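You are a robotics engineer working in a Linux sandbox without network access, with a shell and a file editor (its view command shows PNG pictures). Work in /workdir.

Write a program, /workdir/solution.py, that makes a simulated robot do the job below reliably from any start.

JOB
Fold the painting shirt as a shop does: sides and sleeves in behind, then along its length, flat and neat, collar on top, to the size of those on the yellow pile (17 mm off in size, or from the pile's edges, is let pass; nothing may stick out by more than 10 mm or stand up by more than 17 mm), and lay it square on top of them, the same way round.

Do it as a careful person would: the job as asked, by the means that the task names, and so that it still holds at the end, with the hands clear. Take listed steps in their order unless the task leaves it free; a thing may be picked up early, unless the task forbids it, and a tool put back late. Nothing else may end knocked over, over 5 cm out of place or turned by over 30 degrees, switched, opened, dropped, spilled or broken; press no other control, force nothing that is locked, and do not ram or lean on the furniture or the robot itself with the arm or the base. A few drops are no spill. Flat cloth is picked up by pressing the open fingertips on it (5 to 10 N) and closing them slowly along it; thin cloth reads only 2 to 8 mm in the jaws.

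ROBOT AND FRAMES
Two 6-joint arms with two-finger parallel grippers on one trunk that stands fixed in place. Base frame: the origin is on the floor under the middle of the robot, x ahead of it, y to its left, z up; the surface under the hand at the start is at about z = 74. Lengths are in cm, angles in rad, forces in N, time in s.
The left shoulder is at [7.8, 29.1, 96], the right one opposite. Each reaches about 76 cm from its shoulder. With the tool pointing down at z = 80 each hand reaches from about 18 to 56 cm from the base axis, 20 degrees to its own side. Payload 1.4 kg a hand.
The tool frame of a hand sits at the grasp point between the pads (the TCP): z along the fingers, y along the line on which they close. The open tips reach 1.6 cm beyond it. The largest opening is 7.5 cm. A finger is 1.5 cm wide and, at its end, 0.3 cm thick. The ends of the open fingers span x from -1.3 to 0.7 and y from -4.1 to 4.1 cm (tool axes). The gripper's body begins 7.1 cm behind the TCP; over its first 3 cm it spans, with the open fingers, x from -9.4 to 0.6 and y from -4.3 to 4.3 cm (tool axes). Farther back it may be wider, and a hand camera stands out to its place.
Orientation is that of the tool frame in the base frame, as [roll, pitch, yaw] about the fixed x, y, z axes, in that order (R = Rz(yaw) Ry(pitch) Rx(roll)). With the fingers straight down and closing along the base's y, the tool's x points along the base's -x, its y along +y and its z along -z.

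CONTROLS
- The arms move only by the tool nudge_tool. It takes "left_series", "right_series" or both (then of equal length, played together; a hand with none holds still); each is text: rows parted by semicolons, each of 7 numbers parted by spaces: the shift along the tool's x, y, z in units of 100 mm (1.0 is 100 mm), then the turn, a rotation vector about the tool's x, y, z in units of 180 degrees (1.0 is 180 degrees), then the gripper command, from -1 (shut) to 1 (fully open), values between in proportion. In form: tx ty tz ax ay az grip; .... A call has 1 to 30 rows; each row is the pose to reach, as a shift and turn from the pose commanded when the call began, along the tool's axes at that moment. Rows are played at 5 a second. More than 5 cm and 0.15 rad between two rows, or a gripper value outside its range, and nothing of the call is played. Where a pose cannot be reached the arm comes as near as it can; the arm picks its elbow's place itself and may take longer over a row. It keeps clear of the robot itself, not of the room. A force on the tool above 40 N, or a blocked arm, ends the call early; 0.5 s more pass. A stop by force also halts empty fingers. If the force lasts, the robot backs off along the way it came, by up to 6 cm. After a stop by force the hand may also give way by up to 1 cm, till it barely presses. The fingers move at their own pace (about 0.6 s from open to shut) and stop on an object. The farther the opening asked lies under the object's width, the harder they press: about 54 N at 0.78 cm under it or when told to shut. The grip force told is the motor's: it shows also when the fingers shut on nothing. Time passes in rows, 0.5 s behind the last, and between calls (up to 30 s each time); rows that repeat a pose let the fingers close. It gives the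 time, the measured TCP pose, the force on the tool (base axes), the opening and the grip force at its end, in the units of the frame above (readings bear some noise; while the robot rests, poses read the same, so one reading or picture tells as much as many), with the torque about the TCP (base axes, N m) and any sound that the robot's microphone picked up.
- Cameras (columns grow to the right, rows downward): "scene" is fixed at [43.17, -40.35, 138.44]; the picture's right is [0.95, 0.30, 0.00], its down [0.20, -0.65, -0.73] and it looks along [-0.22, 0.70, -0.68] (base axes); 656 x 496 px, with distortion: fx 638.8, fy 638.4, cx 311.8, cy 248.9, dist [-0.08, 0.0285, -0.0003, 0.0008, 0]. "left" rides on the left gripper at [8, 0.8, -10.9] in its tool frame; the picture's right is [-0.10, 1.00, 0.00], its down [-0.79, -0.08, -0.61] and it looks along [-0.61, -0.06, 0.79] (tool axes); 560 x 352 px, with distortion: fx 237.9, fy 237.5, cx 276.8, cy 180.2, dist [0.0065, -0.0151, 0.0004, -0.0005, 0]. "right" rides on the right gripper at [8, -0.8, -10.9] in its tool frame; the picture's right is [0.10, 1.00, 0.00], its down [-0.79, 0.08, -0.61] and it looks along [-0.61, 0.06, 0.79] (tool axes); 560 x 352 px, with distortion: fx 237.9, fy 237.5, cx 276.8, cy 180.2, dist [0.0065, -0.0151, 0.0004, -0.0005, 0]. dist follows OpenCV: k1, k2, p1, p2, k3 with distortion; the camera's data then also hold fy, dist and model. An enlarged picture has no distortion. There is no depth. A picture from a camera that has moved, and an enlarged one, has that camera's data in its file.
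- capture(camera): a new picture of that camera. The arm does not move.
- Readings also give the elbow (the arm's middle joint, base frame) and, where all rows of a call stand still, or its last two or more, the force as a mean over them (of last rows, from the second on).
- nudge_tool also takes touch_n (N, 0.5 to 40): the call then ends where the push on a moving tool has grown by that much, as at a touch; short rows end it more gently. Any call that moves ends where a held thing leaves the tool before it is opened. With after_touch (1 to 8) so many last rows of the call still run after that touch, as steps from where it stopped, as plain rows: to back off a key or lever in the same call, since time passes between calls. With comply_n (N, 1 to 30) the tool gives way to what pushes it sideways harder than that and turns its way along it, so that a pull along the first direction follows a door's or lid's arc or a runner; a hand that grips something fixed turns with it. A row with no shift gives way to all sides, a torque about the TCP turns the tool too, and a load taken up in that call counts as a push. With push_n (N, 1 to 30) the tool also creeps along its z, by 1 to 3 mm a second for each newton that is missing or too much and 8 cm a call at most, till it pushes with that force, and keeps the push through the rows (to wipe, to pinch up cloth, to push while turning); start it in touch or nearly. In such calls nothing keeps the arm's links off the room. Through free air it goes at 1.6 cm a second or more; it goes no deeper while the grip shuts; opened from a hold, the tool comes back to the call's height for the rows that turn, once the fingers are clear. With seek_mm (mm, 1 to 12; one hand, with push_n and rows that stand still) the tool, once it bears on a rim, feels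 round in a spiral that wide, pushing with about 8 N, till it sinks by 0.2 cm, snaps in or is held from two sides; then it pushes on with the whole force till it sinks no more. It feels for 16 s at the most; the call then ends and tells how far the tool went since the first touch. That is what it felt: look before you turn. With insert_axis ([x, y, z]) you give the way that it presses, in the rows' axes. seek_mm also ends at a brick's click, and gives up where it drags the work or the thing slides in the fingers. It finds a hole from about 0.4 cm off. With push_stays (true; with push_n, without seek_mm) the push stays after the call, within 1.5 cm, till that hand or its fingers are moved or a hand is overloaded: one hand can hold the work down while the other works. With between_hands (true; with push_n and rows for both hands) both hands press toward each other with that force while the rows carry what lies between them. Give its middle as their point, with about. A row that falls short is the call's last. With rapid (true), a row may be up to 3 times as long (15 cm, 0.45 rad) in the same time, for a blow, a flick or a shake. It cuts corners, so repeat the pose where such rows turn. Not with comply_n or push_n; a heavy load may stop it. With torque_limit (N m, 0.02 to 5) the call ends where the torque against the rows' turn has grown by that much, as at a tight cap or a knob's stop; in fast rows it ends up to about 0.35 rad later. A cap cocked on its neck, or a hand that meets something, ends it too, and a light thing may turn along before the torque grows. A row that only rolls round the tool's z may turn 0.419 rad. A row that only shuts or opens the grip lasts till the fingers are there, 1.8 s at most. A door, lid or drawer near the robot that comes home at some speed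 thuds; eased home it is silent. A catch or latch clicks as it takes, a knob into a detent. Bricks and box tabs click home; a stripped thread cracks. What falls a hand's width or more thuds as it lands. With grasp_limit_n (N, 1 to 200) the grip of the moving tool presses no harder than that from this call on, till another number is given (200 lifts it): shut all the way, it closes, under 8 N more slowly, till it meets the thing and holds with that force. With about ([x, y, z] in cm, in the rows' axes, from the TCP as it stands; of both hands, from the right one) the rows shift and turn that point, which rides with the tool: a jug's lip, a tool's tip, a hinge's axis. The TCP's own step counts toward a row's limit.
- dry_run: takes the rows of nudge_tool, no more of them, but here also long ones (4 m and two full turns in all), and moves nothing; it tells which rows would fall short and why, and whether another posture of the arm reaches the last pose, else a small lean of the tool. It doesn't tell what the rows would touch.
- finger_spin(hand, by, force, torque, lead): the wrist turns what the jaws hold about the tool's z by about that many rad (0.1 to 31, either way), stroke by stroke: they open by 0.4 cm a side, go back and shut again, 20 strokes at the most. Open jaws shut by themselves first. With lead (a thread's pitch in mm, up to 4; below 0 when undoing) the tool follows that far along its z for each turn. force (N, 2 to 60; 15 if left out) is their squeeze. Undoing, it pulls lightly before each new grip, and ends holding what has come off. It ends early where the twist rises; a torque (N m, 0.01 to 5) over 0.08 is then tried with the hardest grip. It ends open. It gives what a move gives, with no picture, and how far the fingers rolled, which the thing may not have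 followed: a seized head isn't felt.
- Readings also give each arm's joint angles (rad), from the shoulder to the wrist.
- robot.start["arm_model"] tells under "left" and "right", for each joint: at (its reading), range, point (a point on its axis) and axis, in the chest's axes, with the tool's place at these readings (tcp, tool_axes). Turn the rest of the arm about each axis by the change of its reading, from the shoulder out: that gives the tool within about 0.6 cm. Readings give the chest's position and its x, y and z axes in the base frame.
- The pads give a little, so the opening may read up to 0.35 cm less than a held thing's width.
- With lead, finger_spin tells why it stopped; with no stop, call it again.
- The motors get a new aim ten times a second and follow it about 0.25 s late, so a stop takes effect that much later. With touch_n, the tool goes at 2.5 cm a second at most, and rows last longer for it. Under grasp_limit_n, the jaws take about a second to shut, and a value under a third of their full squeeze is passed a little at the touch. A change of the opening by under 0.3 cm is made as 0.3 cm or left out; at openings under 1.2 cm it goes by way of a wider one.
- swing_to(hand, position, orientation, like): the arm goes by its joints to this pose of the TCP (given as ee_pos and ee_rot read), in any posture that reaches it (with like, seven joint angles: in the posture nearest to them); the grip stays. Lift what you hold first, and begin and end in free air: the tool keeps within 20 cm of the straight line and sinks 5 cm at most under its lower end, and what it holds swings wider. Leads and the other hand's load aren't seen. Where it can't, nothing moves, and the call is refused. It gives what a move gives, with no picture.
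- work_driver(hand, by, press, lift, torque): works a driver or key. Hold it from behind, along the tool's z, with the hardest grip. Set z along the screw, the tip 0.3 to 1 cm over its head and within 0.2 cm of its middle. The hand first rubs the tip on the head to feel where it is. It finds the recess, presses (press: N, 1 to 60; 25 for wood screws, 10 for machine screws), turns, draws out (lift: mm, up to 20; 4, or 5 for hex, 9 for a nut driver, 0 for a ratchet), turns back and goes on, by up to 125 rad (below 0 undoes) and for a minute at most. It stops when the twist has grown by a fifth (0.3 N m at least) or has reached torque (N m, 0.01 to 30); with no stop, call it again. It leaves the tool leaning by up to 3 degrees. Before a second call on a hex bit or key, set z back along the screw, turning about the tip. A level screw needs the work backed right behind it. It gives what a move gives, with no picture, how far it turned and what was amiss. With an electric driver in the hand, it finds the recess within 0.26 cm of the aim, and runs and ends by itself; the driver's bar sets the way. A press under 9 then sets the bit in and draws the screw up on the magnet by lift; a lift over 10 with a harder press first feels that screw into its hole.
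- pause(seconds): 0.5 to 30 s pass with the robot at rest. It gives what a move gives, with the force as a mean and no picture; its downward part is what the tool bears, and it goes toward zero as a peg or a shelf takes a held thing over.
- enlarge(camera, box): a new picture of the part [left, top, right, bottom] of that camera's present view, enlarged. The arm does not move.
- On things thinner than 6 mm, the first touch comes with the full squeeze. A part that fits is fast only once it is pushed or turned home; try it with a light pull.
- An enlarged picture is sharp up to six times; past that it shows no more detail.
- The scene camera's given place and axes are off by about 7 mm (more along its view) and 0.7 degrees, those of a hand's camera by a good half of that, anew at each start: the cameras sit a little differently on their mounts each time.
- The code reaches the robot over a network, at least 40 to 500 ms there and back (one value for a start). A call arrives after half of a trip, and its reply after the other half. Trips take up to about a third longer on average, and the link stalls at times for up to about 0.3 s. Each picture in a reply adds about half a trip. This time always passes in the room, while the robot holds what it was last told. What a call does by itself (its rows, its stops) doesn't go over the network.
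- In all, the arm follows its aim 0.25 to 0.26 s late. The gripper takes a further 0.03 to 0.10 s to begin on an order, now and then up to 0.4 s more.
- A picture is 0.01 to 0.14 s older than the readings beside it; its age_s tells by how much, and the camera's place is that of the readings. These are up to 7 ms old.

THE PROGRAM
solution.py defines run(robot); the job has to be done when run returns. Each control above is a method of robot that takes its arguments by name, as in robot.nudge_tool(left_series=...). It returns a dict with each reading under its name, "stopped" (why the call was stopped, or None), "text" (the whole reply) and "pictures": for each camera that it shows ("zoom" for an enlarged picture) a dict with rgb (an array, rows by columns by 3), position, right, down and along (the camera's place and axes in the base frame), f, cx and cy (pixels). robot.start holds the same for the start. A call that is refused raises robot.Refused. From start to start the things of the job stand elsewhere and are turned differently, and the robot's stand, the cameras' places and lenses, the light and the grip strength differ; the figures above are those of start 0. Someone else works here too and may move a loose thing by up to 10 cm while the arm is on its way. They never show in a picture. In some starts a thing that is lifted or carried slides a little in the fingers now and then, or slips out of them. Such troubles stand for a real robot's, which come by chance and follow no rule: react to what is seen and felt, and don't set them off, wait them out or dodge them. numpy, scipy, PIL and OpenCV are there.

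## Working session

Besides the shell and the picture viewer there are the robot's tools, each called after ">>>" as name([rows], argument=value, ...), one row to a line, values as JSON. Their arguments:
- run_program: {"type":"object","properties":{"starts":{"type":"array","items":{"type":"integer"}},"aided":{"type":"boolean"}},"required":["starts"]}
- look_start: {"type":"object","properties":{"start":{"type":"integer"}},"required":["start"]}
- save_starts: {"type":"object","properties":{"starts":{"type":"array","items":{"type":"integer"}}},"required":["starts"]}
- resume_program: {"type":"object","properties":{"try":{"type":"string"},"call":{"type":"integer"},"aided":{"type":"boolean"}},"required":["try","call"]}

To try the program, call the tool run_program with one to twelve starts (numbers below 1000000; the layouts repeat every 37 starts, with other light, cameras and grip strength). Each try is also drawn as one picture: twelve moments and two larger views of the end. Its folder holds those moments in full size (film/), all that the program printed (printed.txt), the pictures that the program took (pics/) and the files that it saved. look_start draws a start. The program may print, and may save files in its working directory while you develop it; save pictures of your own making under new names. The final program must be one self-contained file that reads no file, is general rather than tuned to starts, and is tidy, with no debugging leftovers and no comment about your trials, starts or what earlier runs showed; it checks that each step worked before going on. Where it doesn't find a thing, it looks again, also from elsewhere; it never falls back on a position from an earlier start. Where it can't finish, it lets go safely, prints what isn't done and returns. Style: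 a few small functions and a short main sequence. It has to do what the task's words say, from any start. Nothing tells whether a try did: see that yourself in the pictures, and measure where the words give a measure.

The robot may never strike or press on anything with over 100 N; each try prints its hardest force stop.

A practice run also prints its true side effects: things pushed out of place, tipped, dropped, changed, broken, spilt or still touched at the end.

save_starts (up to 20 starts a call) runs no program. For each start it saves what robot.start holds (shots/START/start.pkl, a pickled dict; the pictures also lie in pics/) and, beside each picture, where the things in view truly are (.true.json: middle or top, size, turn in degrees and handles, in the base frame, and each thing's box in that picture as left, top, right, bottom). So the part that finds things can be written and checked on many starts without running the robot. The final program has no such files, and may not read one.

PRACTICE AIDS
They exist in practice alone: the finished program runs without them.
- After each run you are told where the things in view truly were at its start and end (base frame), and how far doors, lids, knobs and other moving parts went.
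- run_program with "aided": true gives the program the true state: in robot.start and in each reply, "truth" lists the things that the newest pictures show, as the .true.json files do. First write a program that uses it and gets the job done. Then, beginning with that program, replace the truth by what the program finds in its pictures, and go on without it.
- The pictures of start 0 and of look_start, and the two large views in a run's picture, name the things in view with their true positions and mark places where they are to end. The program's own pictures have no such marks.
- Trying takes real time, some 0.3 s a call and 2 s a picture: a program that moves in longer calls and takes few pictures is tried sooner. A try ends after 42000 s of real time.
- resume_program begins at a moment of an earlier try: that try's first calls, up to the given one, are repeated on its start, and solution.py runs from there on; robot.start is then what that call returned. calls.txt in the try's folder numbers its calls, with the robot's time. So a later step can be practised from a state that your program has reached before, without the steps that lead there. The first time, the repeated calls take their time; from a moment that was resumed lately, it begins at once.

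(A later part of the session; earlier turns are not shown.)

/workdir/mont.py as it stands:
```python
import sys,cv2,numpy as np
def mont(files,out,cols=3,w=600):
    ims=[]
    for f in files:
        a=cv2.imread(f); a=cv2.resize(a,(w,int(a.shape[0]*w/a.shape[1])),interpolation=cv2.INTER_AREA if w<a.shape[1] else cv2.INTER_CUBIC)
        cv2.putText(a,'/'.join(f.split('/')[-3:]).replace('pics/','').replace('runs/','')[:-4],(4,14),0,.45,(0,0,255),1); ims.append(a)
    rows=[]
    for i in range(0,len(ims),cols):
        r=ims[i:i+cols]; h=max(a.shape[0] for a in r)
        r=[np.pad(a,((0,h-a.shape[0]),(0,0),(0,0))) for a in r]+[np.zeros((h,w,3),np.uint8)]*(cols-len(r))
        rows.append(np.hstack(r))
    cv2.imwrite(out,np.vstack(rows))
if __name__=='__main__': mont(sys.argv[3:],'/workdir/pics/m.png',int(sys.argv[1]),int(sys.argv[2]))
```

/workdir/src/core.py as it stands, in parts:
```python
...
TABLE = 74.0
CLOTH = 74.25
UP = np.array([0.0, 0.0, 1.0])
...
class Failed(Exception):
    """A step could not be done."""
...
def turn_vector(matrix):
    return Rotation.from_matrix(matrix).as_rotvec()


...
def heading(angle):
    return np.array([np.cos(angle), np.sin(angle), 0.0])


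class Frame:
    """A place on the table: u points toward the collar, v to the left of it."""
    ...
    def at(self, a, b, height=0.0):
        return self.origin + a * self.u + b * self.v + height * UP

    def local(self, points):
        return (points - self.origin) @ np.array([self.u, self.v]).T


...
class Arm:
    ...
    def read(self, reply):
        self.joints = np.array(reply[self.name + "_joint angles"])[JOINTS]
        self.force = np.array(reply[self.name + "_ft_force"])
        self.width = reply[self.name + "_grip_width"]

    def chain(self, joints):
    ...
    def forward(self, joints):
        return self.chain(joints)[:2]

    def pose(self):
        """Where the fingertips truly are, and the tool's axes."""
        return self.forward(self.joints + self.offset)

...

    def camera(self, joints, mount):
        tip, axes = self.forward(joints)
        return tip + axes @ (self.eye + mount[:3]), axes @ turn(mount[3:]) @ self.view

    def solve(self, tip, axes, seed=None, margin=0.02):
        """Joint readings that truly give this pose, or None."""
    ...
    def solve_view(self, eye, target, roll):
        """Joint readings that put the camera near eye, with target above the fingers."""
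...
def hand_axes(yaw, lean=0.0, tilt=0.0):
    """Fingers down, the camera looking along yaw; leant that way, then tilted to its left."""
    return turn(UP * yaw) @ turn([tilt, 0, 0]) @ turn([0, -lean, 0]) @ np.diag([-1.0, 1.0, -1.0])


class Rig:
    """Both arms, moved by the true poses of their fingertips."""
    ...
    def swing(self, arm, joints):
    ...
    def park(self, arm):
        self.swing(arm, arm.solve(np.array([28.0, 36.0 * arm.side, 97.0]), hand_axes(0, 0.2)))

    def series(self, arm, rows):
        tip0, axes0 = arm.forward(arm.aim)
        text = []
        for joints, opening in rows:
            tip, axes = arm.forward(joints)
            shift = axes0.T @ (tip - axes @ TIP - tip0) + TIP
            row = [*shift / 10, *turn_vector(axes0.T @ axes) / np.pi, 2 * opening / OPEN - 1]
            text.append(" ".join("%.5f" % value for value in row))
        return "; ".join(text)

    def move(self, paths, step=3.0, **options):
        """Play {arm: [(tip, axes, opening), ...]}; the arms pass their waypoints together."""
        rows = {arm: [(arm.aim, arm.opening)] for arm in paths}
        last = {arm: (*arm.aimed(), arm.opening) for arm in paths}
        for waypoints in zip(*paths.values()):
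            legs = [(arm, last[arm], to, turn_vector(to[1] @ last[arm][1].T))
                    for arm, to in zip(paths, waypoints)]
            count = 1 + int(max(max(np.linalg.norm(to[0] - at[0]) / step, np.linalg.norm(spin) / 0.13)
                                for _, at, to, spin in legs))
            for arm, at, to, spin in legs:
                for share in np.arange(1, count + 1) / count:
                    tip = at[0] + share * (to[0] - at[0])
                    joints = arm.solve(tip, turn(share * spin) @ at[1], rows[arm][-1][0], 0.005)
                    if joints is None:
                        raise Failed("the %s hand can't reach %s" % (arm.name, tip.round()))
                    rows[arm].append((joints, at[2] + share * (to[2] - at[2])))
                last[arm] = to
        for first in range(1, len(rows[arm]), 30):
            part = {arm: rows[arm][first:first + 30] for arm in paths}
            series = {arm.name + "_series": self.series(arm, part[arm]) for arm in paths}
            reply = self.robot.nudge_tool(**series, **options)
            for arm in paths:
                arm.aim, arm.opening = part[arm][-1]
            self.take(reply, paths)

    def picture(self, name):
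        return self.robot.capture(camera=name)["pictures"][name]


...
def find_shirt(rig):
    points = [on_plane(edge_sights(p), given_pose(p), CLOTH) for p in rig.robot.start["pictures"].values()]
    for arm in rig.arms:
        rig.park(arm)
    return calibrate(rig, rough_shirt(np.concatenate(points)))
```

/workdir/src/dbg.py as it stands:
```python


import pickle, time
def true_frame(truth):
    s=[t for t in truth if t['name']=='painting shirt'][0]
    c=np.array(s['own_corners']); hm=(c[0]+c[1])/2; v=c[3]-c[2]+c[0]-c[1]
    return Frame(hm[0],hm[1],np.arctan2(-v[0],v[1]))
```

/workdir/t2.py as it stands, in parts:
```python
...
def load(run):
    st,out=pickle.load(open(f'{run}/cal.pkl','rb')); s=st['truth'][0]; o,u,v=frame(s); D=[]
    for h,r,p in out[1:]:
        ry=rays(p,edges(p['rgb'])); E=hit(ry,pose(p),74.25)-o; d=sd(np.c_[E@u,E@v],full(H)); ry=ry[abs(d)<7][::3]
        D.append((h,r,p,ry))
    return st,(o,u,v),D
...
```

```bash
cd /workdir; d=$(ls -d runs/*_start26|tail -1); sed 's/np.float64//g' $d/out.txt; python3 mont.py 2 800 $(ls $d/pics/*.png | tail -2); cat $(ls $d/pics/*.json | tail -2)
```

```text
(-55, 74, 0, 0, 0) every row is in reach
(-48, 74, 0, 0, 0) ((16.0), "the arm would meet the robot's body")
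(-44, 74, 0, 0, 0) ((16.0), "the arm would meet the robot's body")
(-40, 74, 0, 0, 0) ((17.0), "the arm would meet the robot's body")
(-30, 74, 0, 0, 0) ((20.0), "the arm would meet the robot's body")
(-15, 74, 0, 0, 0) ((16.0), "the arm would meet the robot's body")
(0, 74, 0, 0, 0) ((16.0), "the arm would meet the robot's body")
(-15, 66, 0, 0, 0) ((26.0), "the arm would meet the robot's body")
(-15, 70, 0, 0, 0) ((26.0), "the arm would meet the robot's body")
(-15, 78, 0, 0, 0) ((16.0), "the arm would meet the robot's body")
(-15, 82, 0, 0, 0) ((16.0), "the arm would meet the robot's body")
(-15, 86, 0, 0, 0) every row is in reach
(-30, 78, 0, 0, 0) ((20.0), "the arm would meet the robot's body")
(-30, 82, 0, 0, 0) ((22.0), "the arm would meet the robot's body")
(-30, 86, 0, 0, 0) ((21.0), "the arm would meet the robot's body")
(-30, 95, 0, 0, 0) ((13.0), "the arm would meet the robot's body")
(-15, 74, 0, -0.5, 0) ((13.0), "the arm would meet the robot's body")
(-15, 74, 0, -0.25, 0) ((15.0), "the arm would meet the robot's body")
(-15, 74, 0, 0.25, 0) ((29.0), "the arm would meet the robot's body")
(-15, 74, 0, 0.5, 0) ((31.0), "the arm would meet the robot's body")
(-15, 74, 0, 0.7, 0) ((32.0), "the arm would meet the robot's body")
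(-40, 74, 1.3, 0, 0) ((22.0), "the arm would meet the robot's body")
(-40, 74, 1.3, 0, (-0.4)) ((23.0), 'joint 3 at its end (1 is at the shoulder)')
(-40, 74, 1.3, 0, (-0.7)) ((30.0), 'joint 3 at its end (1 is at the shoulder)')
(-40, 74, -1.57, 0, 0) ((22.0), "the arm would meet the robot's body")
(-40, 74, -1.57, 0, (0.4)) ((25.0), "the arm would meet the robot's body")
(-40, 74, -1.57, 0, (0.7)) ((29.0), "the arm would meet the robot's body")
(-40, 79, 1.3, 0, 0) ((22.0), "the arm would meet the robot's body")
(-40, 79, 1.3, 0, (-0.4)) ((24.0), "the arm would meet the robot's body")
(-40, 79, 1.3, 0, (-0.7)) ((30.0), 'joint 3 at its end (1 is at the shoulder)')
(-40, 79, -1.57, 0, 0) ((22.0), "the arm would meet the robot's body")
(-40, 79, -1.57, 0, (0.4)) ((25.0), "the arm would meet the robot's body")
(-40, 79, -1.57, 0, (0.7)) ((26.0), "the arm would meet the robot's body")
(-25, 74, 1.3, 0, 0) ((22.0), "the arm would meet the robot's body")
(-25, 74, 1.3, 0, (-0.4)) ((23.0), "the arm would meet the robot's body")
(-25, 74, 1.3, 0, (-0.7)) ((27.0), "the arm would meet the robot's body")
(-25, 74, -1.57, 0, 0) ((22.0), "the arm would meet the robot's body")
(-25, 74, -1.57, 0, (0.4)) ((25.0), 'joint 3 at its end (1 is at the shoulder)')
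(-25, 74, -1.57, 0, (0.7)) ((32.0), 'joint 3 at its end (1 is at the shoulder)')
(-25, 79, 1.3, 0, 0) ((22.0), "the arm would meet the robot's body")
(-25, 79, 1.3, 0, (-0.4)) ((24.0), "the arm would meet the robot's body")
(-25, 79, 1.3, 0, (-0.7)) ((25.0), "the arm would meet the robot's body")
(-25, 79, -1.57, 0, 0) ((22.0), "the arm would meet the robot's body")
(-25, 79, -1.57, 0, (0.4)) ((25.0), "the arm would meet the robot's body")
(-25, 79, -1.57, 0, (0.7)) ((32.0), 'joint 3 at its end (1 is at the shoulder)')
right hand would fall short: row 9, 10, 11, 12, 13, 14, 15, 16, 17, 18, 19, 20, 21, 22, 23, 24, 25, 26, 27, 28, 29, 30 (row 9: joint 3 at its end (1 is at the shoulder); short by 0.4 cm and 0.0 rad; no clear posture reaches the last pose from here)
{"position": [37.14, 21.67, 92.46], "right": [0.7819, 0.0767, -0.6186], "down": [0.5775, 0.2844, 0.7653], "along": [0.2346, -0.9556, 0.1782], "f": 237.9, "cx": 276.8, "cy": 180.2, "fy": 237.5, "dist": [0.0065, -0.0151, 0.0004, -0.0005, 0], "model": "radial", "age_s": 0.038}{"position": [41.35, -59.04, 124.1], "right": [0.9772, 0.2124, 0.0], "down": [0.0987, -0.454, -0.8855], "along": [-0.1881, 0.8653, -0.4646], "f": 638.8, "cx": 311.8, "cy": 248.9, "fy": 638.4, "dist": [-0.08, 0.0285, -0.0003, 0.0008, 0], "model": "radial", "age_s": 0.024}
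```

View /workdir/pics/m.png

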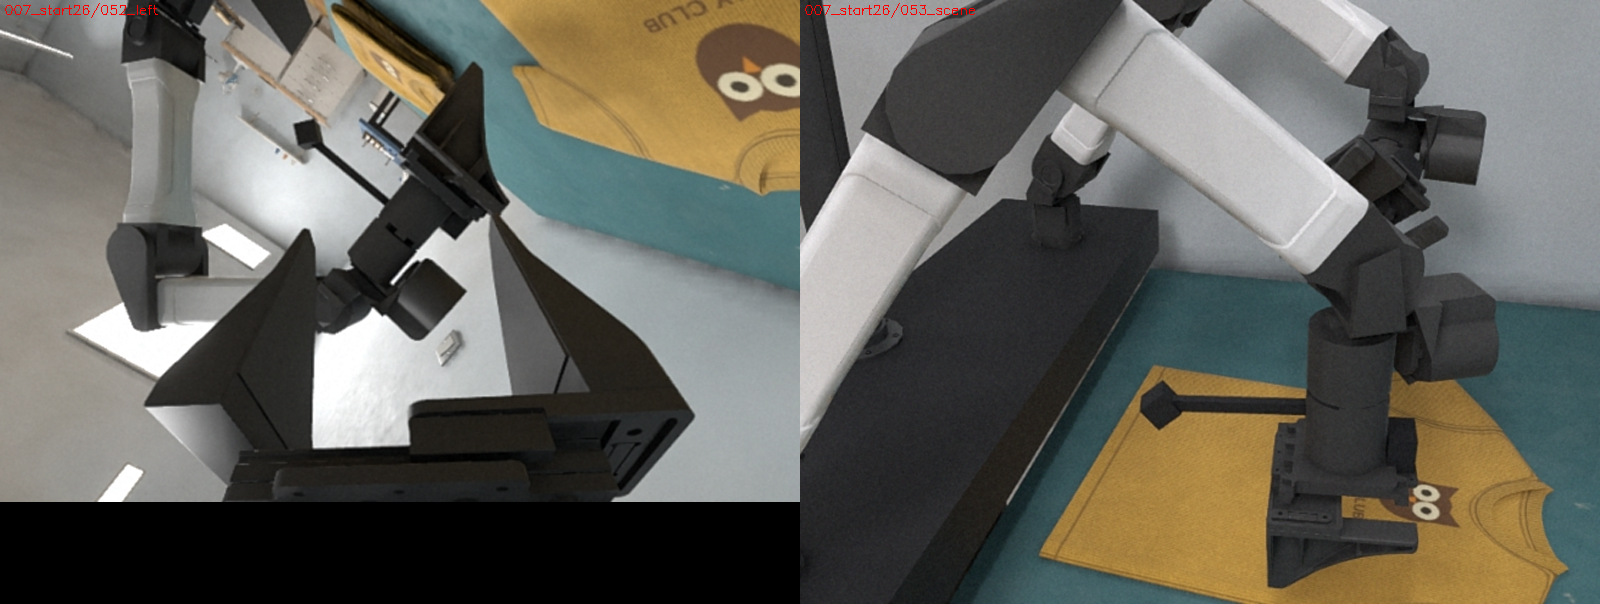

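```bash
cd /workdir; cat > src/plan.py <<'E'


# ---------------------------------------------------------------- planning

HAND = np.array([(8.8, 0, -13.8, 1.9), (3, 0, -13.8, 1), (-0.8, 3.8, -9.5, 1.4), (-0.8, -3.8, -9.5, 1.4),
                 (-8.4, 3.8, -9.5, 1.4), (-8.4, -3.8, -9.5, 1.4), (-4.5, 0, -11, 4), (-4.5, 0, -17, 3.5)])


def balls(arm, joints):
    """Centres and radii of balls that cover the hand, the wrist and the forearm."""
    tip, axes, points, _ = arm.chain(joints + arm.offset)
    links = [points[2], (2 * points[2] + points[3]) / 3, (points[2] + 2 * points[3]) / 3, points[3], points[4]]
    return np.r_[tip + HAND[:, :3] @ axes.T, links], np.r_[HAND[:, 3], 5, 4, 4, 5, 5.5]


def clearance(arm, joints):
    """The least gap between the arm and the table, the trunk's plate or its own shoulder."""
    centres, radii = balls(arm, joints)
    plate = np.linalg.norm(centres - np.clip(centres, [-20, -49, 77], [15, 49, 85.3]), axis=1)
    column = np.linalg.norm(centres - np.clip(centres, arm.points[0] - 8 * UP, arm.points[0] + 6 * UP), axis=1)
    return (np.min([plate, column - 5.5, centres[:, 2] - TABLE], axis=0) - radii).min()


def gap_between(first, second):
    (a, ra), (b, rb) = balls(*first), balls(*second)
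    return (np.linalg.norm(a[:, None] - b, axis=2) - ra[:, None] - rb).min()


def reach(arm, waypoints, leans=(0.2, 0.1, 0.3, 0, 0.4, -0.1, 0.5, -0.2, 0.6, -0.3, 0.7, -0.4, 0.78)):
    """Poses and joints for waypoints (tip, yaw, tilt) at the first lean that reaches them all."""
    for lean in leans:
        poses, postures = [], []
        for tip, yaw, tilt in waypoints:
            axes = hand_axes(yaw, lean, tilt)
            joints = arm.solve(tip, axes, postures[-1] if postures else None, 0.04)
            if joints is None or joints[2] < 0.55 or clearance(arm, joints) < 0.6:
                break
            poses.append((tip, axes))
            postures.append(joints)
        else:
            return poses, postures, lean
    return None


def share_out(rig, first, second):
    """Give one of two paths to each arm, so that both reach and keep apart."""
    options = []
    for a, b in (rig.arms, rig.arms[::-1]):
        one, two = reach(a, first), reach(b, second)
        if one and two:
            gap = min(gap_between((a, p), (b, q)) for p, q in zip(one[1], two[1]))
            if gap > 1:
                options.append((abs(one[2] - 0.2) + abs(two[2] - 0.2), {a: one[0], b: two[0]}, (a.name, one[2], two[2], gap)))
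    if not options:
        raise Failed("no way for both hands to reach the fold")
    print(min(options, key=lambda option: option[0])[2])  #DEBUG
    return min(options, key=lambda option: option[0])[1]


def pinch(rig, poses, opening, force=8.0, top=CLOTH):
    for arm, (tip, axes) in poses.items():
        rig.swing(arm, arm.solve(tip + 7 * UP, axes))
    aims = {arm: np.r_[tip[:2], top + 1.2] for arm, (tip, _) in poses.items()}

    def go(**k):
        rig.move({arm: [(aims[arm], poses[arm][1], opening)] for arm in poses}, **k)
    go()
    free = {arm: arm.force[2] for arm in poses}
    for arm in poses:
        aims[arm] = aims[arm] + 0.7 * np.r_[(poses[arm][0] - arm.pose()[0])[:2], 0] - 1.8 * UP
    for _ in range(4):
        go()
        print('press', *['%s %.2f %.2f %.1f' % (a.name, aims[a][2] - TABLE, a.pose()[0][2] - TABLE, a.force[2] - free[a]) for a in poses])  #DEBUG
        short = {arm: force - (arm.force[2] - free[arm]) for arm in poses}
        if max(short.values()) < 2.5:
            break
        for arm in poses:
            stiffness = 700 / np.linalg.norm((aims[arm] - arm.points[0])[:2])
            aims[arm] = aims[arm] - UP * short[arm] / stiffness
    steps = np.linspace(opening, 0, 7)[1:]
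    rig.move({arm: [(aims[arm] + UP * 0.03 * (i % 2), poses[arm][1], w) for i, w in enumerate(steps)] for arm in poses})
    print('shut', rig.t, *['%s %.2f %s' % (a.name, a.width, (a.pose()[0] - poses[a][0]).round(1)) for a in poses])  #DEBUG
E
cat >> src/dbg.py <<'E'
LAY=[(44.9,9.9),(42.0,-0.6),(46.4,-3.0),(43.5,-10.2),(51.6,15.1),(52.3,-6.6),(46.9,5.5),(44.4,13.0),(47.2,1.3),(44.8,6.5),(43.8,2.5),(46.8,12.1),(42.5,4.7),(49.1,2.1),(47.1,0.0),(46.0,-1.4),(46.9,1.8),(46.2,0.1),(52.3,10.9),(50.9,6.9),(42.2,13.9),(50.7,8.5),(45.9,0.9),(43.9,2.6),(47.0,6.8),(43.1,6.0),(43.3,2.0),(46.9,2.2),(43.6,4.6),(43.9,6.9),(43.3,-2.7),(46.0,4.4),(45.7,1.2),(47.6,-4.3),(43.5,11.2),(52.8,6.2),(50.1,7.1)]
def layout(robot):
    s=[t for t in robot.start['truth'] if t['name']=='painting shirt'][0]
    return int(np.linalg.norm(np.array(LAY)-s['centre'][:2],axis=1).argmin())
import builtins
def print(*a):
    with open('log.txt','a') as f: builtins.print(*a,file=f)
NS=[0]
def snap(rig,tag,cams=('scene','left','right'),S=None):
    for c in cams:
        r=rig.robot.capture(camera=c); p=r['pictures'][c]; NS[0]+=1
        cv2.imwrite('s%02d_%s_%s.png'%(NS[0],tag,c),p['rgb'][...,::-1])
    for t in r.get('truth',[]):
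        if t['name']=='painting shirt' and S: print(tag,'t',rig.t,'corners',S.local(np.array(t['own_corners']+[t['neck']])).round(1).tolist(),'top',t['top_z'])
    return p
def top_view(rig,arm,p,z=CLOTH,x=(10,80),y=(-40,40),k=8):
    eye,view=arm.camera(arm.joints+arm.offset,arm.mount)
    a,b=np.meshgrid(np.arange(x[1],x[0],-1/k),np.arange(y[1],y[0],-1/k),indexing='ij')
    Y=(np.stack([a,b,a*0+z],-1)-eye)@view; n=Y[...,:2]/np.maximum(Y[...,2:],1e-3); r=np.minimum((n*n).sum(-1),3); d=p['dist']; n=n*(1+d[0]*r+d[1]*r*r)[...,None]
    im=cv2.remap(p['rgb'][...,::-1].copy(),np.float32(n[...,0]*p['f']+p['cx']),np.float32(n[...,1]*p['fy']+p['cy']),cv2.INTER_CUBIC)
    im[::10*k,::4]=255; im[::4,::10*k]=255
    return im
def overview(rig,tag,S):
    for a in rig.arms: rig.park(a)
    snap(rig,tag,['scene'])
    m=S.at(23,0); a=rig.right; rig.swing(a,a.solve_view(m+[-8,-8,40],m,1.7)); p=snap(rig,tag,['right'],S)
    cv2.imwrite('top_%s.png'%tag,top_view(rig,a,p)); rig.park(a)
E
cat > src/e3.py <<'E'

def under(rig,S,s,w,F,tilt,drag,tag,H=18,inw=14):
    def path(a):
        b=9.45; T=-s*tilt
        return [(S.at(a,s*bb,h),S.angle,t) for bb,h,t in [(b,0,0),(b-1,5,0),(b-5,12,0),(b-inw,H,0),(b-inw+2,H-4,0),(b-5+drag*.5,6,T*.7),(b+drag,1.2,T),(b+drag+3,4,T),(b+drag+3,10,T*.5)]]
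    P=share_out(rig,path(4),path(39))
    pinch(rig,{a:P[a][0] for a in P},w,F); snap(rig,tag+'pin',['left','right'])
    rig.move({a:[(*p,0) for p in P[a][1:4]] for a in P}); snap(rig,tag+'up',S=S); print([a.width for a in P])
    rig.move({a:[(*p,0) for p in P[a][4:7]] for a in P},step=2.5); snap(rig,tag+'dn',['scene'],S)
    rig.move({a:[(*P[a][6],2.5)]+[(*p,2.5) for p in P[a][7:]] for a in P},step=2.5)
    overview(rig,tag,S)
def over(rig,S,s,w,F,tilt,inset,tag):
    def path(a,b):
        r=b-w/2-9.45; o=[(S.at(a,s*b,0),S.angle,0)]
        for th in np.radians([20,50,80,110,140,165,180]): o.append((S.at(a,s*(9.45+r*np.cos(th)),.9*r*np.sin(th)+1.2*th/np.pi),S.angle,s*tilt*max(0,th/np.pi*2-1)))
        return o+[(o[-1][0]-s*2*S.v+3*UP,S.angle,s*tilt),(o[-1][0]-s*3*S.v+10*UP,S.angle,s*tilt/2)]
    P=share_out(rig,path(4,16.65-inset),path(32,24.8-inset))
    pinch(rig,{a:P[a][0] for a in P},w,F); snap(rig,tag+'pin',['left','right'])
    rig.move({a:[(*p,0) for p in P[a][1:4]] for a in P}); snap(rig,tag+'up',S=S); print([a.width for a in P])
    rig.move({a:[(*p,0) for p in P[a][4:8]] for a in P},step=2.5); snap(rig,tag+'dn',['scene'],S)
    rig.move({a:[(*P[a][7],2.5)]+[(*p,2.5) for p in P[a][8:]] for a in P},step=2.5)
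    overview(rig,tag,S)
VAR={23:('u',3,8,.5),34:('u',4.5,8,.5),9:('u',2,8,0),22:('u',3,12,.8),25:('u',3,6,0),26:('u',4,10,.5),
     31:('o',4,8,.6,1),32:('o',3,8,.6,2.2),10:('o',4,8,0,1),12:('o',5,8,.6,.5),28:('o',3,8,0,2.2),29:('o',3,10,.6,.7)}
def run(robot):
    rig=Rig(robot); v=VAR[layout(robot)]; print(v); t=time.time()
    S=find_shirt(rig)
    try:
        for s,tag in ((1,'A'),(-1,'B')):
            if v[0]=='u': under(rig,S,s,*v[1:],2 if s==1 else -2,tag) if s==1 else under(rig,Frame(*S.at(0,2)[:2],S.angle),s,*v[1:],0,tag,17,13)
            else: over(rig,S,s,*v[1:],tag)
    except (Failed,robot.Refused) as e: print('FAIL',e)
    print('real',time.time()-t)
E
cat src/core.py src/plan.py src/dbg.py src/e3.py > solution.py
cat > mock.py <<'E'
"kinematic stand-in: checks that plans exist and rows are legal"
import solution as s, pickle, json, numpy as np, sys, os
class Mock:
    class Refused(Exception): pass
    def __init__(m,i):
        m.start=pickle.load(open(f'/workdir/shots/{i}/start.pkl','rb'))
        m.start['truth']=max((json.load(open(f'/workdir/shots/{i}/pics/000_{c}.true.json'))['things'] for c in ('scene','left','right')),key=len); m.t=0
    def swing_to(m,**k): return dict(stopped=None,text='',t=m.t)
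    def nudge_tool(m,**k):
        for n,v in k.items():
            if 'series' in n:
                r=np.array([[0]*7]+[[float(x) for x in row.split()] for row in v.split(';')]); R=s.Rotation.from_rotvec(r[:,3:6]*np.pi)
                assert np.linalg.norm(np.diff(r[:,:3],axis=0),axis=1).max()<.5 and (R[1:]*R[:-1].inv()).magnitude().max()<.15 and abs(r[:,6]).max()<=1 and len(r)<=31
        m.t+=len(r)*.2+.5
        return dict(stopped=None,text='',t=m.t)
def take(rig,reply,moved):
    rig.t=reply['t']
    for a in rig.arms:
        a.joints=a.aim; a.force=np.array([0,0,max(0,20*(74.1-a.pose()[0][2]))]); a.width=max(a.opening,.39)
s.Rig.take=take; s.snap=lambda *a,**k:None; s.overview=lambda rig,*a:[rig.park(x) for x in rig.arms]
s.find_shirt=lambda rig:s.true_frame(rig.robot.start['truth'])
s.print=lambda *a: None if str(a[0]) in ('press','shut','real') or isinstance(a[0],list) else print(*a,end=' | ')
if __name__=='__main__':
    for i in (map(int,sys.argv[1:]) if len(sys.argv)>1 else s.VAR): print('\n',i,end=' '); s.run(Mock(i))
E
python3 mock.py
```

```text
 23 ('u', 3, 8, 0.5) | FAIL no way for both hands to reach the fold | 
 34 ('u', 4.5, 8, 0.5) | FAIL no way for both hands to reach the fold | 
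 9 ('u', 2, 8, 0) | FAIL no way for both hands to reach the fold | 
 22 ('u', 3, 12, 0.8) | FAIL no way for both hands to reach the fold | 
 25 ('u', 3, 6, 0) | FAIL no way for both hands to reach the fold | 
 26 ('u', 4, 10, 0.5) | FAIL no way for both hands to reach the fold | 
 31 ('o', 4, 8, 0.6, 1) | FAIL no way for both hands to reach the fold | 
 32 ('o', 3, 8, 0.6, 2.2) | FAIL no way for both hands to reach the fold | 
 10 ('o', 4, 8, 0, 1) | FAIL no way for both hands to reach the fold | 
 12 ('o', 5, 8, 0.6, 0.5) | FAIL no way for both hands to reach the fold | 
 28 ('o', 3, 8, 0, 2.2) | FAIL no way for both hands to reach the fold | 
 29 ('o', 3, 10, 0.6, 0.7) | FAIL no way for both hands to reach the fold | 
```

```bash
cd /workdir; cat > t6.py <<'E'
from mock import *
from solution import *
from builtins import print
rig=Rig(Mock(23)); S=true_frame(rig.robot.start['truth'])
for s_ in (1,-1):
  for a in (4,39):
    for arm in rig.arms:
      for bb,h,t in [(9.45,0,0),(-4.5,18,0),(11.45,1.2,-.5),(14.5,10,-.25)]:
        o=''
        for lean in np.arange(-.4,.8,.1):
            q=arm.solve(S.at(a,s_*bb,h),hand_axes(S.angle,lean,t*s_),None,.04)
            o+='     .' if q is None else ' %5.1f'%clearance(arm,q) if q[2]>.55 else '     e'
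        print(s_,a,'%5s'%arm.name,S.at(a,s_*bb,h).round(),o)
E
python3 t6.py
```

```text
1 4  left [24.  9. 74.]    4.1   4.3   2.9   1.6   0.6  -0.3  -1.4  -1.9  -1.9  -1.9  -1.9  -1.9  -1.9
1 4  left [26. -5. 92.]      .     .  15.9  15.7  15.5  15.4  15.3  15.2  14.1  12.7  11.2   9.7   8.1
1 4  left [23. 11. 75.]    2.8   2.9   1.7   0.8   0.1  -0.7  -1.7  -1.9  -1.9     .     .     .     .
1 4  left [23. 14. 84.]   10.9  10.0   9.2   8.6   8.2   8.0   7.7   7.0   5.8   4.4   3.0   1.5  -0.0
1 4 right [24.  9. 74.]    4.1   4.3   2.9   1.6   0.6  -0.3  -1.4  -1.9  -1.9  -1.9  -1.9  -1.9  -1.9
1 4 right [26. -5. 92.]      .  15.5  15.3  15.1  14.9  14.7  14.5  14.3  14.1  12.7  11.2   9.7   8.1
1 4 right [23. 11. 75.]      .     .     .     .     .     .     .     .     .  -1.9  -1.9  -1.9  -2.4
1 4 right [23. 14. 84.]      .     .     .     .     .     .     .     .   5.8   4.4   3.0   1.5  -0.0
1 39  left [58. 14. 74.]      .     .     .     .     .     .     .   7.8   7.4   6.0   4.5   3.0   1.4
1 39  left [60.  0. 92.]      .     .     .     .     .     .     .     .     .     .     .     .  16.8
1 39  left [58. 16. 75.]      .     .     .     .     .   6.3   6.3   6.2   5.9   5.6   4.9   3.6   2.2
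1 39  left [58. 19. 84.]      .     .     .     .     .     .  16.8  16.4  16.1  15.7  14.3  12.8  11.3
1 39 right [58. 14. 74.]      .     .     .     .     .     .     .     .     .     .     .     .     .
1 39 right [60.  0. 92.]      .     .     .     .     .     .     .     .     .     .     .     e  16.4
1 39 right [58. 16. 75.]      .     .     .     .     .     .     .     .     .     .     .     .     .
1 39 right [58. 19. 84.]      .     .     .     .     .     .     .     .     .     .     .     .     .
-1 4  left [26. -9. 74.]    4.1   5.2   4.8   3.2   1.7   0.1  -1.4  -1.9  -1.9  -1.9  -1.9  -1.9  -1.9
-1 4  left [24.  4. 92.]   15.4  15.2  15.0  14.9  14.7  14.6  14.4  14.3  14.1  12.7  11.2   9.7   8.1
-1 4  left [ 27. -11.  75.]      .     .     .     .     .     .     .     .     .     .     .     .     .
-1 4  left [ 27. -14.  84.]      .     .     .     .     .     .     .     .     .     .     .     .     .
-1 4 right [26. -9. 74.]    4.1   5.2   4.8   3.2   1.7   0.1  -1.4  -1.9  -1.9  -1.9  -1.9  -1.9  -1.9
-1 4 right [24.  4. 92.]      .     .     .  15.8  15.6  15.4  15.2  15.0  14.1  12.7  11.2   9.7   8.1
-1 4 right [ 27. -11.  75.]    2.8   3.8   4.7   4.0   2.3   0.7  -0.8  -1.9  -1.9  -1.9  -1.9     .     .
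-1 4 right [ 27. -14.  84.]   13.0  13.1  11.8  10.5   9.4   8.4   7.6   7.0   5.8   4.4   3.0   1.5  -0.0
-1 39  left [61. -5. 74.]      .     .     .     .     .     .     .     .     .     .     .     .     e
-1 39  left [59.  9. 92.]      .     .     .     .     .     .     .     .     .     .  16.4  16.1  15.8
-1 39  left [61. -6. 75.]      .     .     .     .     .     .     .     .     .     .     .     .     .
-1 39  left [ 62. -10.  84.]      .     .     .     .     .     .     .     .     .     .     .     .     .
-1 39 right [61. -5. 74.]      .     .     .     .     .     .     .     .     .   6.0   4.5   3.0   1.4
-1 39 right [59.  9. 92.]      .     .     .     .     .     .     .     .     .     .     .     .     .
-1 39 right [61. -6. 75.]      .     .     .     .     .     .     .     .   5.9   5.6   4.9   3.6   2.2
-1 39 right [ 62. -10.  84.]      .     .     .     .     .     .     .     .     .  15.7  14.3  12.8  11.3
```

```bash
cd /workdir; python3 - <<'E'
import re
s=open('src/core.py').read()
a=s.index('    def move(self, paths'); b=s.index('    def picture(self')
s=s[:a]+'''    def play(self, rows):
        """Play {arm: [(joints, opening), ...]}, adding rows where a step is too long."""
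        full = {arm: [np.r_[arm.aim, arm.opening]] for arm in rows}
        for step in zip(*rows.values()):
            count = max(arm.rows_between(full[arm][-1][:6], row[0]) for arm, row in zip(rows, step))
            for arm, row in zip(rows, step):
                full[arm].extend(np.linspace(full[arm][-1], np.r_[row], count + 1)[1:])
        for first in range(1, len(full[arm]), 30):
            part = {arm: full[arm][first:first + 30] for arm in rows}
            reply = self.robot.nudge_tool(**{arm.name + "_series": self.series(arm, part[arm]) for arm in rows})
            for arm in rows:
                arm.aim, arm.opening = part[arm][-1][:6], part[arm][-1][6]
            self.take(reply, rows)

'''+s[b:]
s=s.replace('''        for joints, opening in rows:
            tip, axes = arm.forward(joints)''','''        for *joints, opening in rows:
            tip, axes = arm.forward(joints)''')
s=s.replace('''    def camera(self, joints, mount):''','''    def rows_between(self, first, second):
        (p, a), (q, b) = self.forward(first), self.forward(second)
        return 1 + int(max(np.linalg.norm(q - p) / 4.5, np.linalg.norm(turn_vector(a.T @ b)) / 0.14))

    def camera(self, joints, mount):''')
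open('src/core.py','w').write(s)
s=open('src/plan.py').read()
a=s.index('def reach(')
s=s[:a]+'''def posture(arm, tip, axes, seed, level=False):
    """Joints that put the fingertips at tip, with the hand as near to axes as it can come."""
    across = np.array([8, 8, 80]) if level else np.array([3, 3, 3])

    def miss(joints):
        at, rot = arm.forward(joints + arm.offset)
        return np.r_[8 * (at - tip), across * (rot - axes)[:, 1], 1.5 * (rot - axes)[:, 2],
                     8 * max(0, 1.3 - clearance(arm, joints)), 30 * max(0, 0.65 - joints[2]),
                     0.1 * (joints - seed)]
    low, high = arm.low + 0.04, arm.high - 0.04
    fit = least_squares(miss, np.clip(seed, low + 1e-3, high - 1e-3), bounds=(low, high),
                        max_nfev=40, ftol=1e-3, xtol=1e-4)
    return fit.x, fit.cost


def first_guess(arm, tip, yaw):
    away = tip - arm.points[0]
    bearing = np.arctan2(away[1], away[0])
    return np.array([-arm.side * bearing, 0.8, 1.5, 0.7, 1.57, arm.side * (yaw - bearing)])


def trace(arm, waypoints, seed=None):
    """Joints for waypoints (x, y, z, yaw, lean, tilt), and the worst miss among them."""
    postures, worst = [], 0.0
    for waypoint in waypoints:
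        fresh = seed is None
        seed = first_guess(arm, waypoint[:3], waypoint[3]) if fresh else seed
        seed, cost = posture(arm, waypoint[:3], hand_axes(*waypoint[3:]), seed, level=fresh)
        postures.append(seed)
        worst = max(worst, cost if fresh else np.linalg.norm(arm.forward(seed + arm.offset)[0] - waypoint[:3]))
    return postures, worst


def between(keys, counts):
    """The rows from each key to the next, counts of them each time; the first key is left out."""
    return np.concatenate([np.linspace(a, b, n + 1)[1:] for a, b, n in zip(keys, keys[1:], counts)])


def shifted(arm, joints, shift):
    """The joints after a small straight shift of the hand."""
    at, _, points, hinges = arm.chain(joints + arm.offset)
    slope = np.r_[np.cross(hinges, at - points).T, 20 * hinges.T]
    step = np.linalg.solve(slope.T @ slope + 0.1 * np.eye(6), slope[:3].T @ shift)
    return np.clip(joints + step, arm.low + 0.005, arm.high - 0.005)


def pinch(rig, postures, opening, force=8.0):
    """Press the open fingertips on the cloth at these postures and close them along it."""
    for arm, joints in postures.items():
        tip, axes = arm.forward(joints + arm.offset)
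        rig.swing(arm, posture(arm, tip + 7 * UP, axes, joints)[0])
    shifts = {arm: 1.4 * UP for arm in postures}

    def go():
        rig.play({arm: [(shifted(arm, postures[arm], shifts[arm]), opening)] for arm in postures})
    go()
    free = {arm: arm.force[2] for arm in postures}
    for arm, joints in postures.items():
        shifts[arm] = 0.7 * (arm.forward(joints + arm.offset)[0] - arm.pose()[0])
        shifts[arm][2] = -0.4
    for _ in range(4):
        go()
        print('press', *['%s %.2f %.2f %.1f' % (a.name, shifts[a][2], a.pose()[0][2] - TABLE, a.force[2] - free[a]) for a in postures])  #DEBUG
        short = {arm: force - (arm.force[2] - free[arm]) for arm in postures}
        if max(short.values()) < 2.5:
            break
        for arm in postures:
            stiffness = 700 / np.linalg.norm((arm.pose()[0] - arm.points[0])[:2])
            shifts[arm][2] -= short[arm] / stiffness
    rig.play({arm: [(shifted(arm, arm.aim, UP * 0.03 * (i % 2)), width)
                    for i, width in enumerate(np.linspace(opening, 0, 7)[1:], 1)] for arm in postures})
    print('shut', rig.t, *['%s %.2f %s' % (a.name, a.width, (a.pose()[0] - a.forward(postures[a] + a.offset)[0]).round(1)) for a in postures])  #DEBUG
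'''
open('src/plan.py','w').write(s)
E
cat > src/e3.py <<'E'

def gaps(P):
    a,b=P; return min(gap_between((a,p),(b,q)) for p,q in zip(P[a],P[b]))
def seg(rig,P,i,j,w=0): rig.play({a:[(q,w) for q in P[a][i:j]] for a in P})
def first(rig,S,s,x0,x1,w,F,tilt):
    # left hand at the shoulder, collar ends to the left
    c=S.at(21.5,9.45*s); H=np.pi/2; d=np.sign(x1-x0)
    keys=np.array([[*c,S.angle,0],[*(c+8*UP),S.angle,0],[42,c[1]/2,100,.8,-.3],[x0,0,111,H,-.8],[x0+d*3,0,105,H,-.7],[x1-d*8,0,80,H,-tilt],[x1,0,75.2,H,-tilt],[x1+d*2.5,0,78,H,-tilt],[x1+d*2.5,0,85,H,-tilt]])
    rows=np.r_[keys[:1],between(keys,[3,7,8,2,11,4,2,2])]; P={}
    for arm,k in ((rig.left,17.5),(rig.right,-17.5)):
        P[arm],e=trace(arm,[np.r_[r[:3]+k*heading(r[3]),r[3],0,r[4]] for r in rows]); print(arm.name,'%.2f'%e)
    print('gap %.1f'%gaps(P))
    pinch(rig,{a:P[a][0] for a in P},w,F); snap(rig,'Apin',['left','right'])
    seg(rig,P,1,8); snap(rig,'Alift',S=W)
    seg(rig,P,8,19); snap(rig,'Aup',S=W); print([a.width for a in P])
    seg(rig,P,19,36); snap(rig,'Adn',['scene'],W)
    seg(rig,P,35,40,2.5)
    overview(rig,'A',W)
def under(rig,x,w,F):
    keys=np.array([[x,74,0],[x-1,79,0],[x-5,86,0],[x-14,91.5,0],[x-13,88,0],[x-5.5,80,.1],[x,75.2,.2],[x+2,78,.1],[x+2,84,0]])
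    rows=np.r_[keys[:1],between(keys,[2,3,4,2,5,4,2,2])]; P={}
    for arm,k in ((rig.left,17.5),(rig.right,-17.5)):
        P[arm],e=trace(arm,[np.r_[r[0],k,r[1],np.pi/2,0,r[2]] for r in rows]); print(arm.name,'%.2f'%e)
    print('gap %.1f'%gaps(P))
    pinch(rig,{a:P[a][0] for a in P},w,F); snap(rig,'Bpin',['left','right'])
    seg(rig,P,1,10); snap(rig,'Bup',S=W); print([a.width for a in P])
    seg(rig,P,10,21); snap(rig,'Bdn',['scene'],W)
    seg(rig,P,20,25,2.5)
    overview(rig,'B',W)
def over(rig,x,d,w,F,inset,yaw):
    P={}
    for arm,k,r0 in ((rig.left,10.5,15),(rig.right,-17.5,7.2)):
        r0-=inset; r=r0-(w/2 if yaw>1 else 0); wp=[(x+d*r0,74,0)]
        for th in np.radians(np.linspace(12,180,15)): wp.append((x+d*r*np.cos(th),74+.9*r*np.sin(th)+1.2*th/np.pi,d*.6*max(0,th/np.pi*2-1)))
        wp+=[(wp[-1][0]-2*d,78,d*.6),(wp[-1][0]-2*d,85,d*.3)]
        P[arm],e=trace(arm,[np.r_[p[0],k,p[1],yaw,(0,-p[2]) if yaw>1 else (p[2],0)] for p in wp]); print(arm.name,'%.2f'%e)
    print('gap %.1f'%gaps(P))
    pinch(rig,{a:P[a][0] for a in P},w,F); snap(rig,'Bpin',['left','right'])
    seg(rig,P,1,9); snap(rig,'Bup',S=W); print([a.width for a in P])
    seg(rig,P,9,16); snap(rig,'Bdn',['scene'],W)
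    seg(rig,P,15,18,2.5)
    overview(rig,'B',W)
class W(Frame):
    at=staticmethod(lambda *a:np.array([42,0,74.])); local=staticmethod(lambda p:p[:,:2])
VAR={23:('u',3,8,.5),34:('u',4.5,8,.5),9:('u',2,8,0),22:('u',3,12,.5),25:('u',3,5,0),26:('u',4,10,.5),
     31:('a',4,8,1,1.57),32:('a',3,8,2.2,1.57),10:('a',3,8,1,0),20:('t',4,8,1,1.57),7:('t',3,8,1,0),0:('t',4,10,1.5,0)}
def run(robot):
    rig=Rig(robot); v=VAR[layout(robot)]; print(v); t=time.time()
    S=find_shirt(rig)
    try:
        if v[0]=='u': first(rig,S,1,60,28,*v[1:]); under(rig,46,*v[1:3])
        if v[0]=='a': first(rig,S,1,27,58,*v[1:3],0); over(rig,40,-1,*v[1:])
        if v[0]=='t': first(rig,S,-1,58,24,*v[1:3],.2); over(rig,42,1,*v[1:])
    except (Failed,robot.Refused) as e: print('FAIL',e)
    print('real',time.time()-t)
E
cat src/core.py src/plan.py src/dbg.py src/e3.py > solution.py; export OMP_NUM_THREADS=1; time python3 mock.py
```

```text
 23 ('u', 3, 8, 0.5) | left 0.09 | right 0.01 | gap 1.0 | left 0.00 | right 0.00 | gap 12.8 | 
 34 ('u', 4.5, 8, 0.5) | left 0.03 | right 327.86 | gap -0.2 | left 0.00 | right 0.00 | gap 12.8 | 
 9 ('u', 2, 8, 0) | left 0.16 | right 0.59 | gap -3.7 | left 0.00 | right 0.00 | gap 12.8 | 
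 22 ('u', 3, 12, 0.5) | left 0.15 | right 0.00 | gap 2.4 | left 0.00 | right 0.00 | gap 12.8 | 
 25 ('u', 3, 5, 0) | left 0.04 | right 0.01 | gap 1.0 | left 0.00 | right 0.00 | gap 12.8 | 
 26 ('u', 4, 10, 0.5) | left 0.16 | right 0.00 | gap -2.1 | left 0.00 | right 0.00 | gap 12.8 | 
 31 ('a', 4, 8, 1, 1.57) | left 0.15 | right 0.00 | gap -0.6 | left 3.84 | right 0.01 | gap 6.0 | 
 32 ('a', 3, 8, 2.2, 1.57) | left 0.13 | right 0.00 | gap 2.7 | left 1.35 | right 0.00 | gap 5.9 | 
 10 ('a', 3, 8, 1, 0) | left 0.18 | right 0.00 | gap -2.4 | left 0.00 | right 0.00 | gap 14.6 | 
 20 ('t', 4, 8, 1, 1.57) | left 0.19 | right 0.01 | gap 0.4 | left 0.02 | right 0.00 | gap 5.7 | 
 7 ('t', 3, 8, 1, 0) | left 0.29 | right 0.00 | gap 0.3 | left 0.07 | right 0.00 | gap 12.7 | 
 0 ('t', 4, 10, 1.5, 0) | left 0.49 | right 0.00 | gap 4.7 | left 0.06 | right 0.00 | gap 12.7 | real	0m25.193s
user	0m25.118s
sys	0m0.040s
```

```bash
cd /workdir; sed -i 's/((rig.left,17.5),(rig.right,-17.5))/((rig.left,18.3),(rig.right,-18.7))/' src/e3.py; python3 - <<'E'
s=open('/workdir/src/e3.py').read()
a=s.index('VAR='); b=s.index('def run')
s=s[:a]+'''VAR={23:('u',3,8,.5),32:('u',4.5,8,.5),14:('u',2,8,0),22:('u',3,12,.5),25:('u',3,5,0),8:('u',4,10,.5),
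     31:('a',3,8,1,0),17:('a',4,8,2.2,0),20:('t',4,8,1,1.57),7:('t',3,8,1,0),0:('t',4,10,1.5,0),34:('t',3,8,2.2,1.57)}
'''+s[b:]
open('/workdir/src/e3.py','w').write(s)
E
cat src/core.py src/plan.py src/dbg.py src/e3.py > solution.py; export OMP_NUM_THREADS=1; python3 mock.py
```

```text
 23 ('u', 3, 8, 0.5) | left 0.11 | right 0.01 | gap 1.3 | left 0.00 | right 0.00 | gap 14.8 | 
 32 ('u', 4.5, 8, 0.5) | left 0.15 | right 0.00 | gap 2.9 | left 0.00 | right 0.00 | gap 14.8 | 
 14 ('u', 2, 8, 0) | left 0.22 | right 0.00 | gap 3.4 | left 0.00 | right 0.00 | gap 14.8 | 
 22 ('u', 3, 12, 0.5) | left 0.17 | right 0.00 | gap 2.5 | left 0.00 | right 0.00 | gap 14.8 | 
 25 ('u', 3, 5, 0) | left 0.05 | right 0.01 | gap 1.6 | left 0.00 | right 0.00 | gap 14.9 | 
 8 ('u', 4, 10, 0.5) | left 0.07 | right 0.00 | gap 8.6 | left 0.00 | right 0.00 | gap 14.8 | 
 31 ('a', 3, 8, 1, 0) | left 0.18 | right 0.00 | gap -0.7 | left 0.00 | right 0.00 | gap 14.6 | 
 17 ('a', 4, 8, 2.2, 0) | left 0.12 | right 0.00 | gap 5.9 | left 0.00 | right 0.00 | gap 14.6 | 
 20 ('t', 4, 8, 1, 1.57) | left 0.22 | right 0.01 | gap 0.4 | left 0.02 | right 0.00 | gap 5.7 | 
 7 ('t', 3, 8, 1, 0) | left 0.33 | right 0.01 | gap 0.9 | left 0.07 | right 0.00 | gap 12.7 | 
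 0 ('t', 4, 10, 1.5, 0) | left 0.53 | right 0.00 | gap 5.7 | left 0.06 | right 0.00 | gap 12.7 | 
 34 ('t', 3, 8, 2.2, 1.57) | left 0.39 | right 0.00 | gap 6.0 | left 0.02 | right 0.00 | gap 5.7 | 
```

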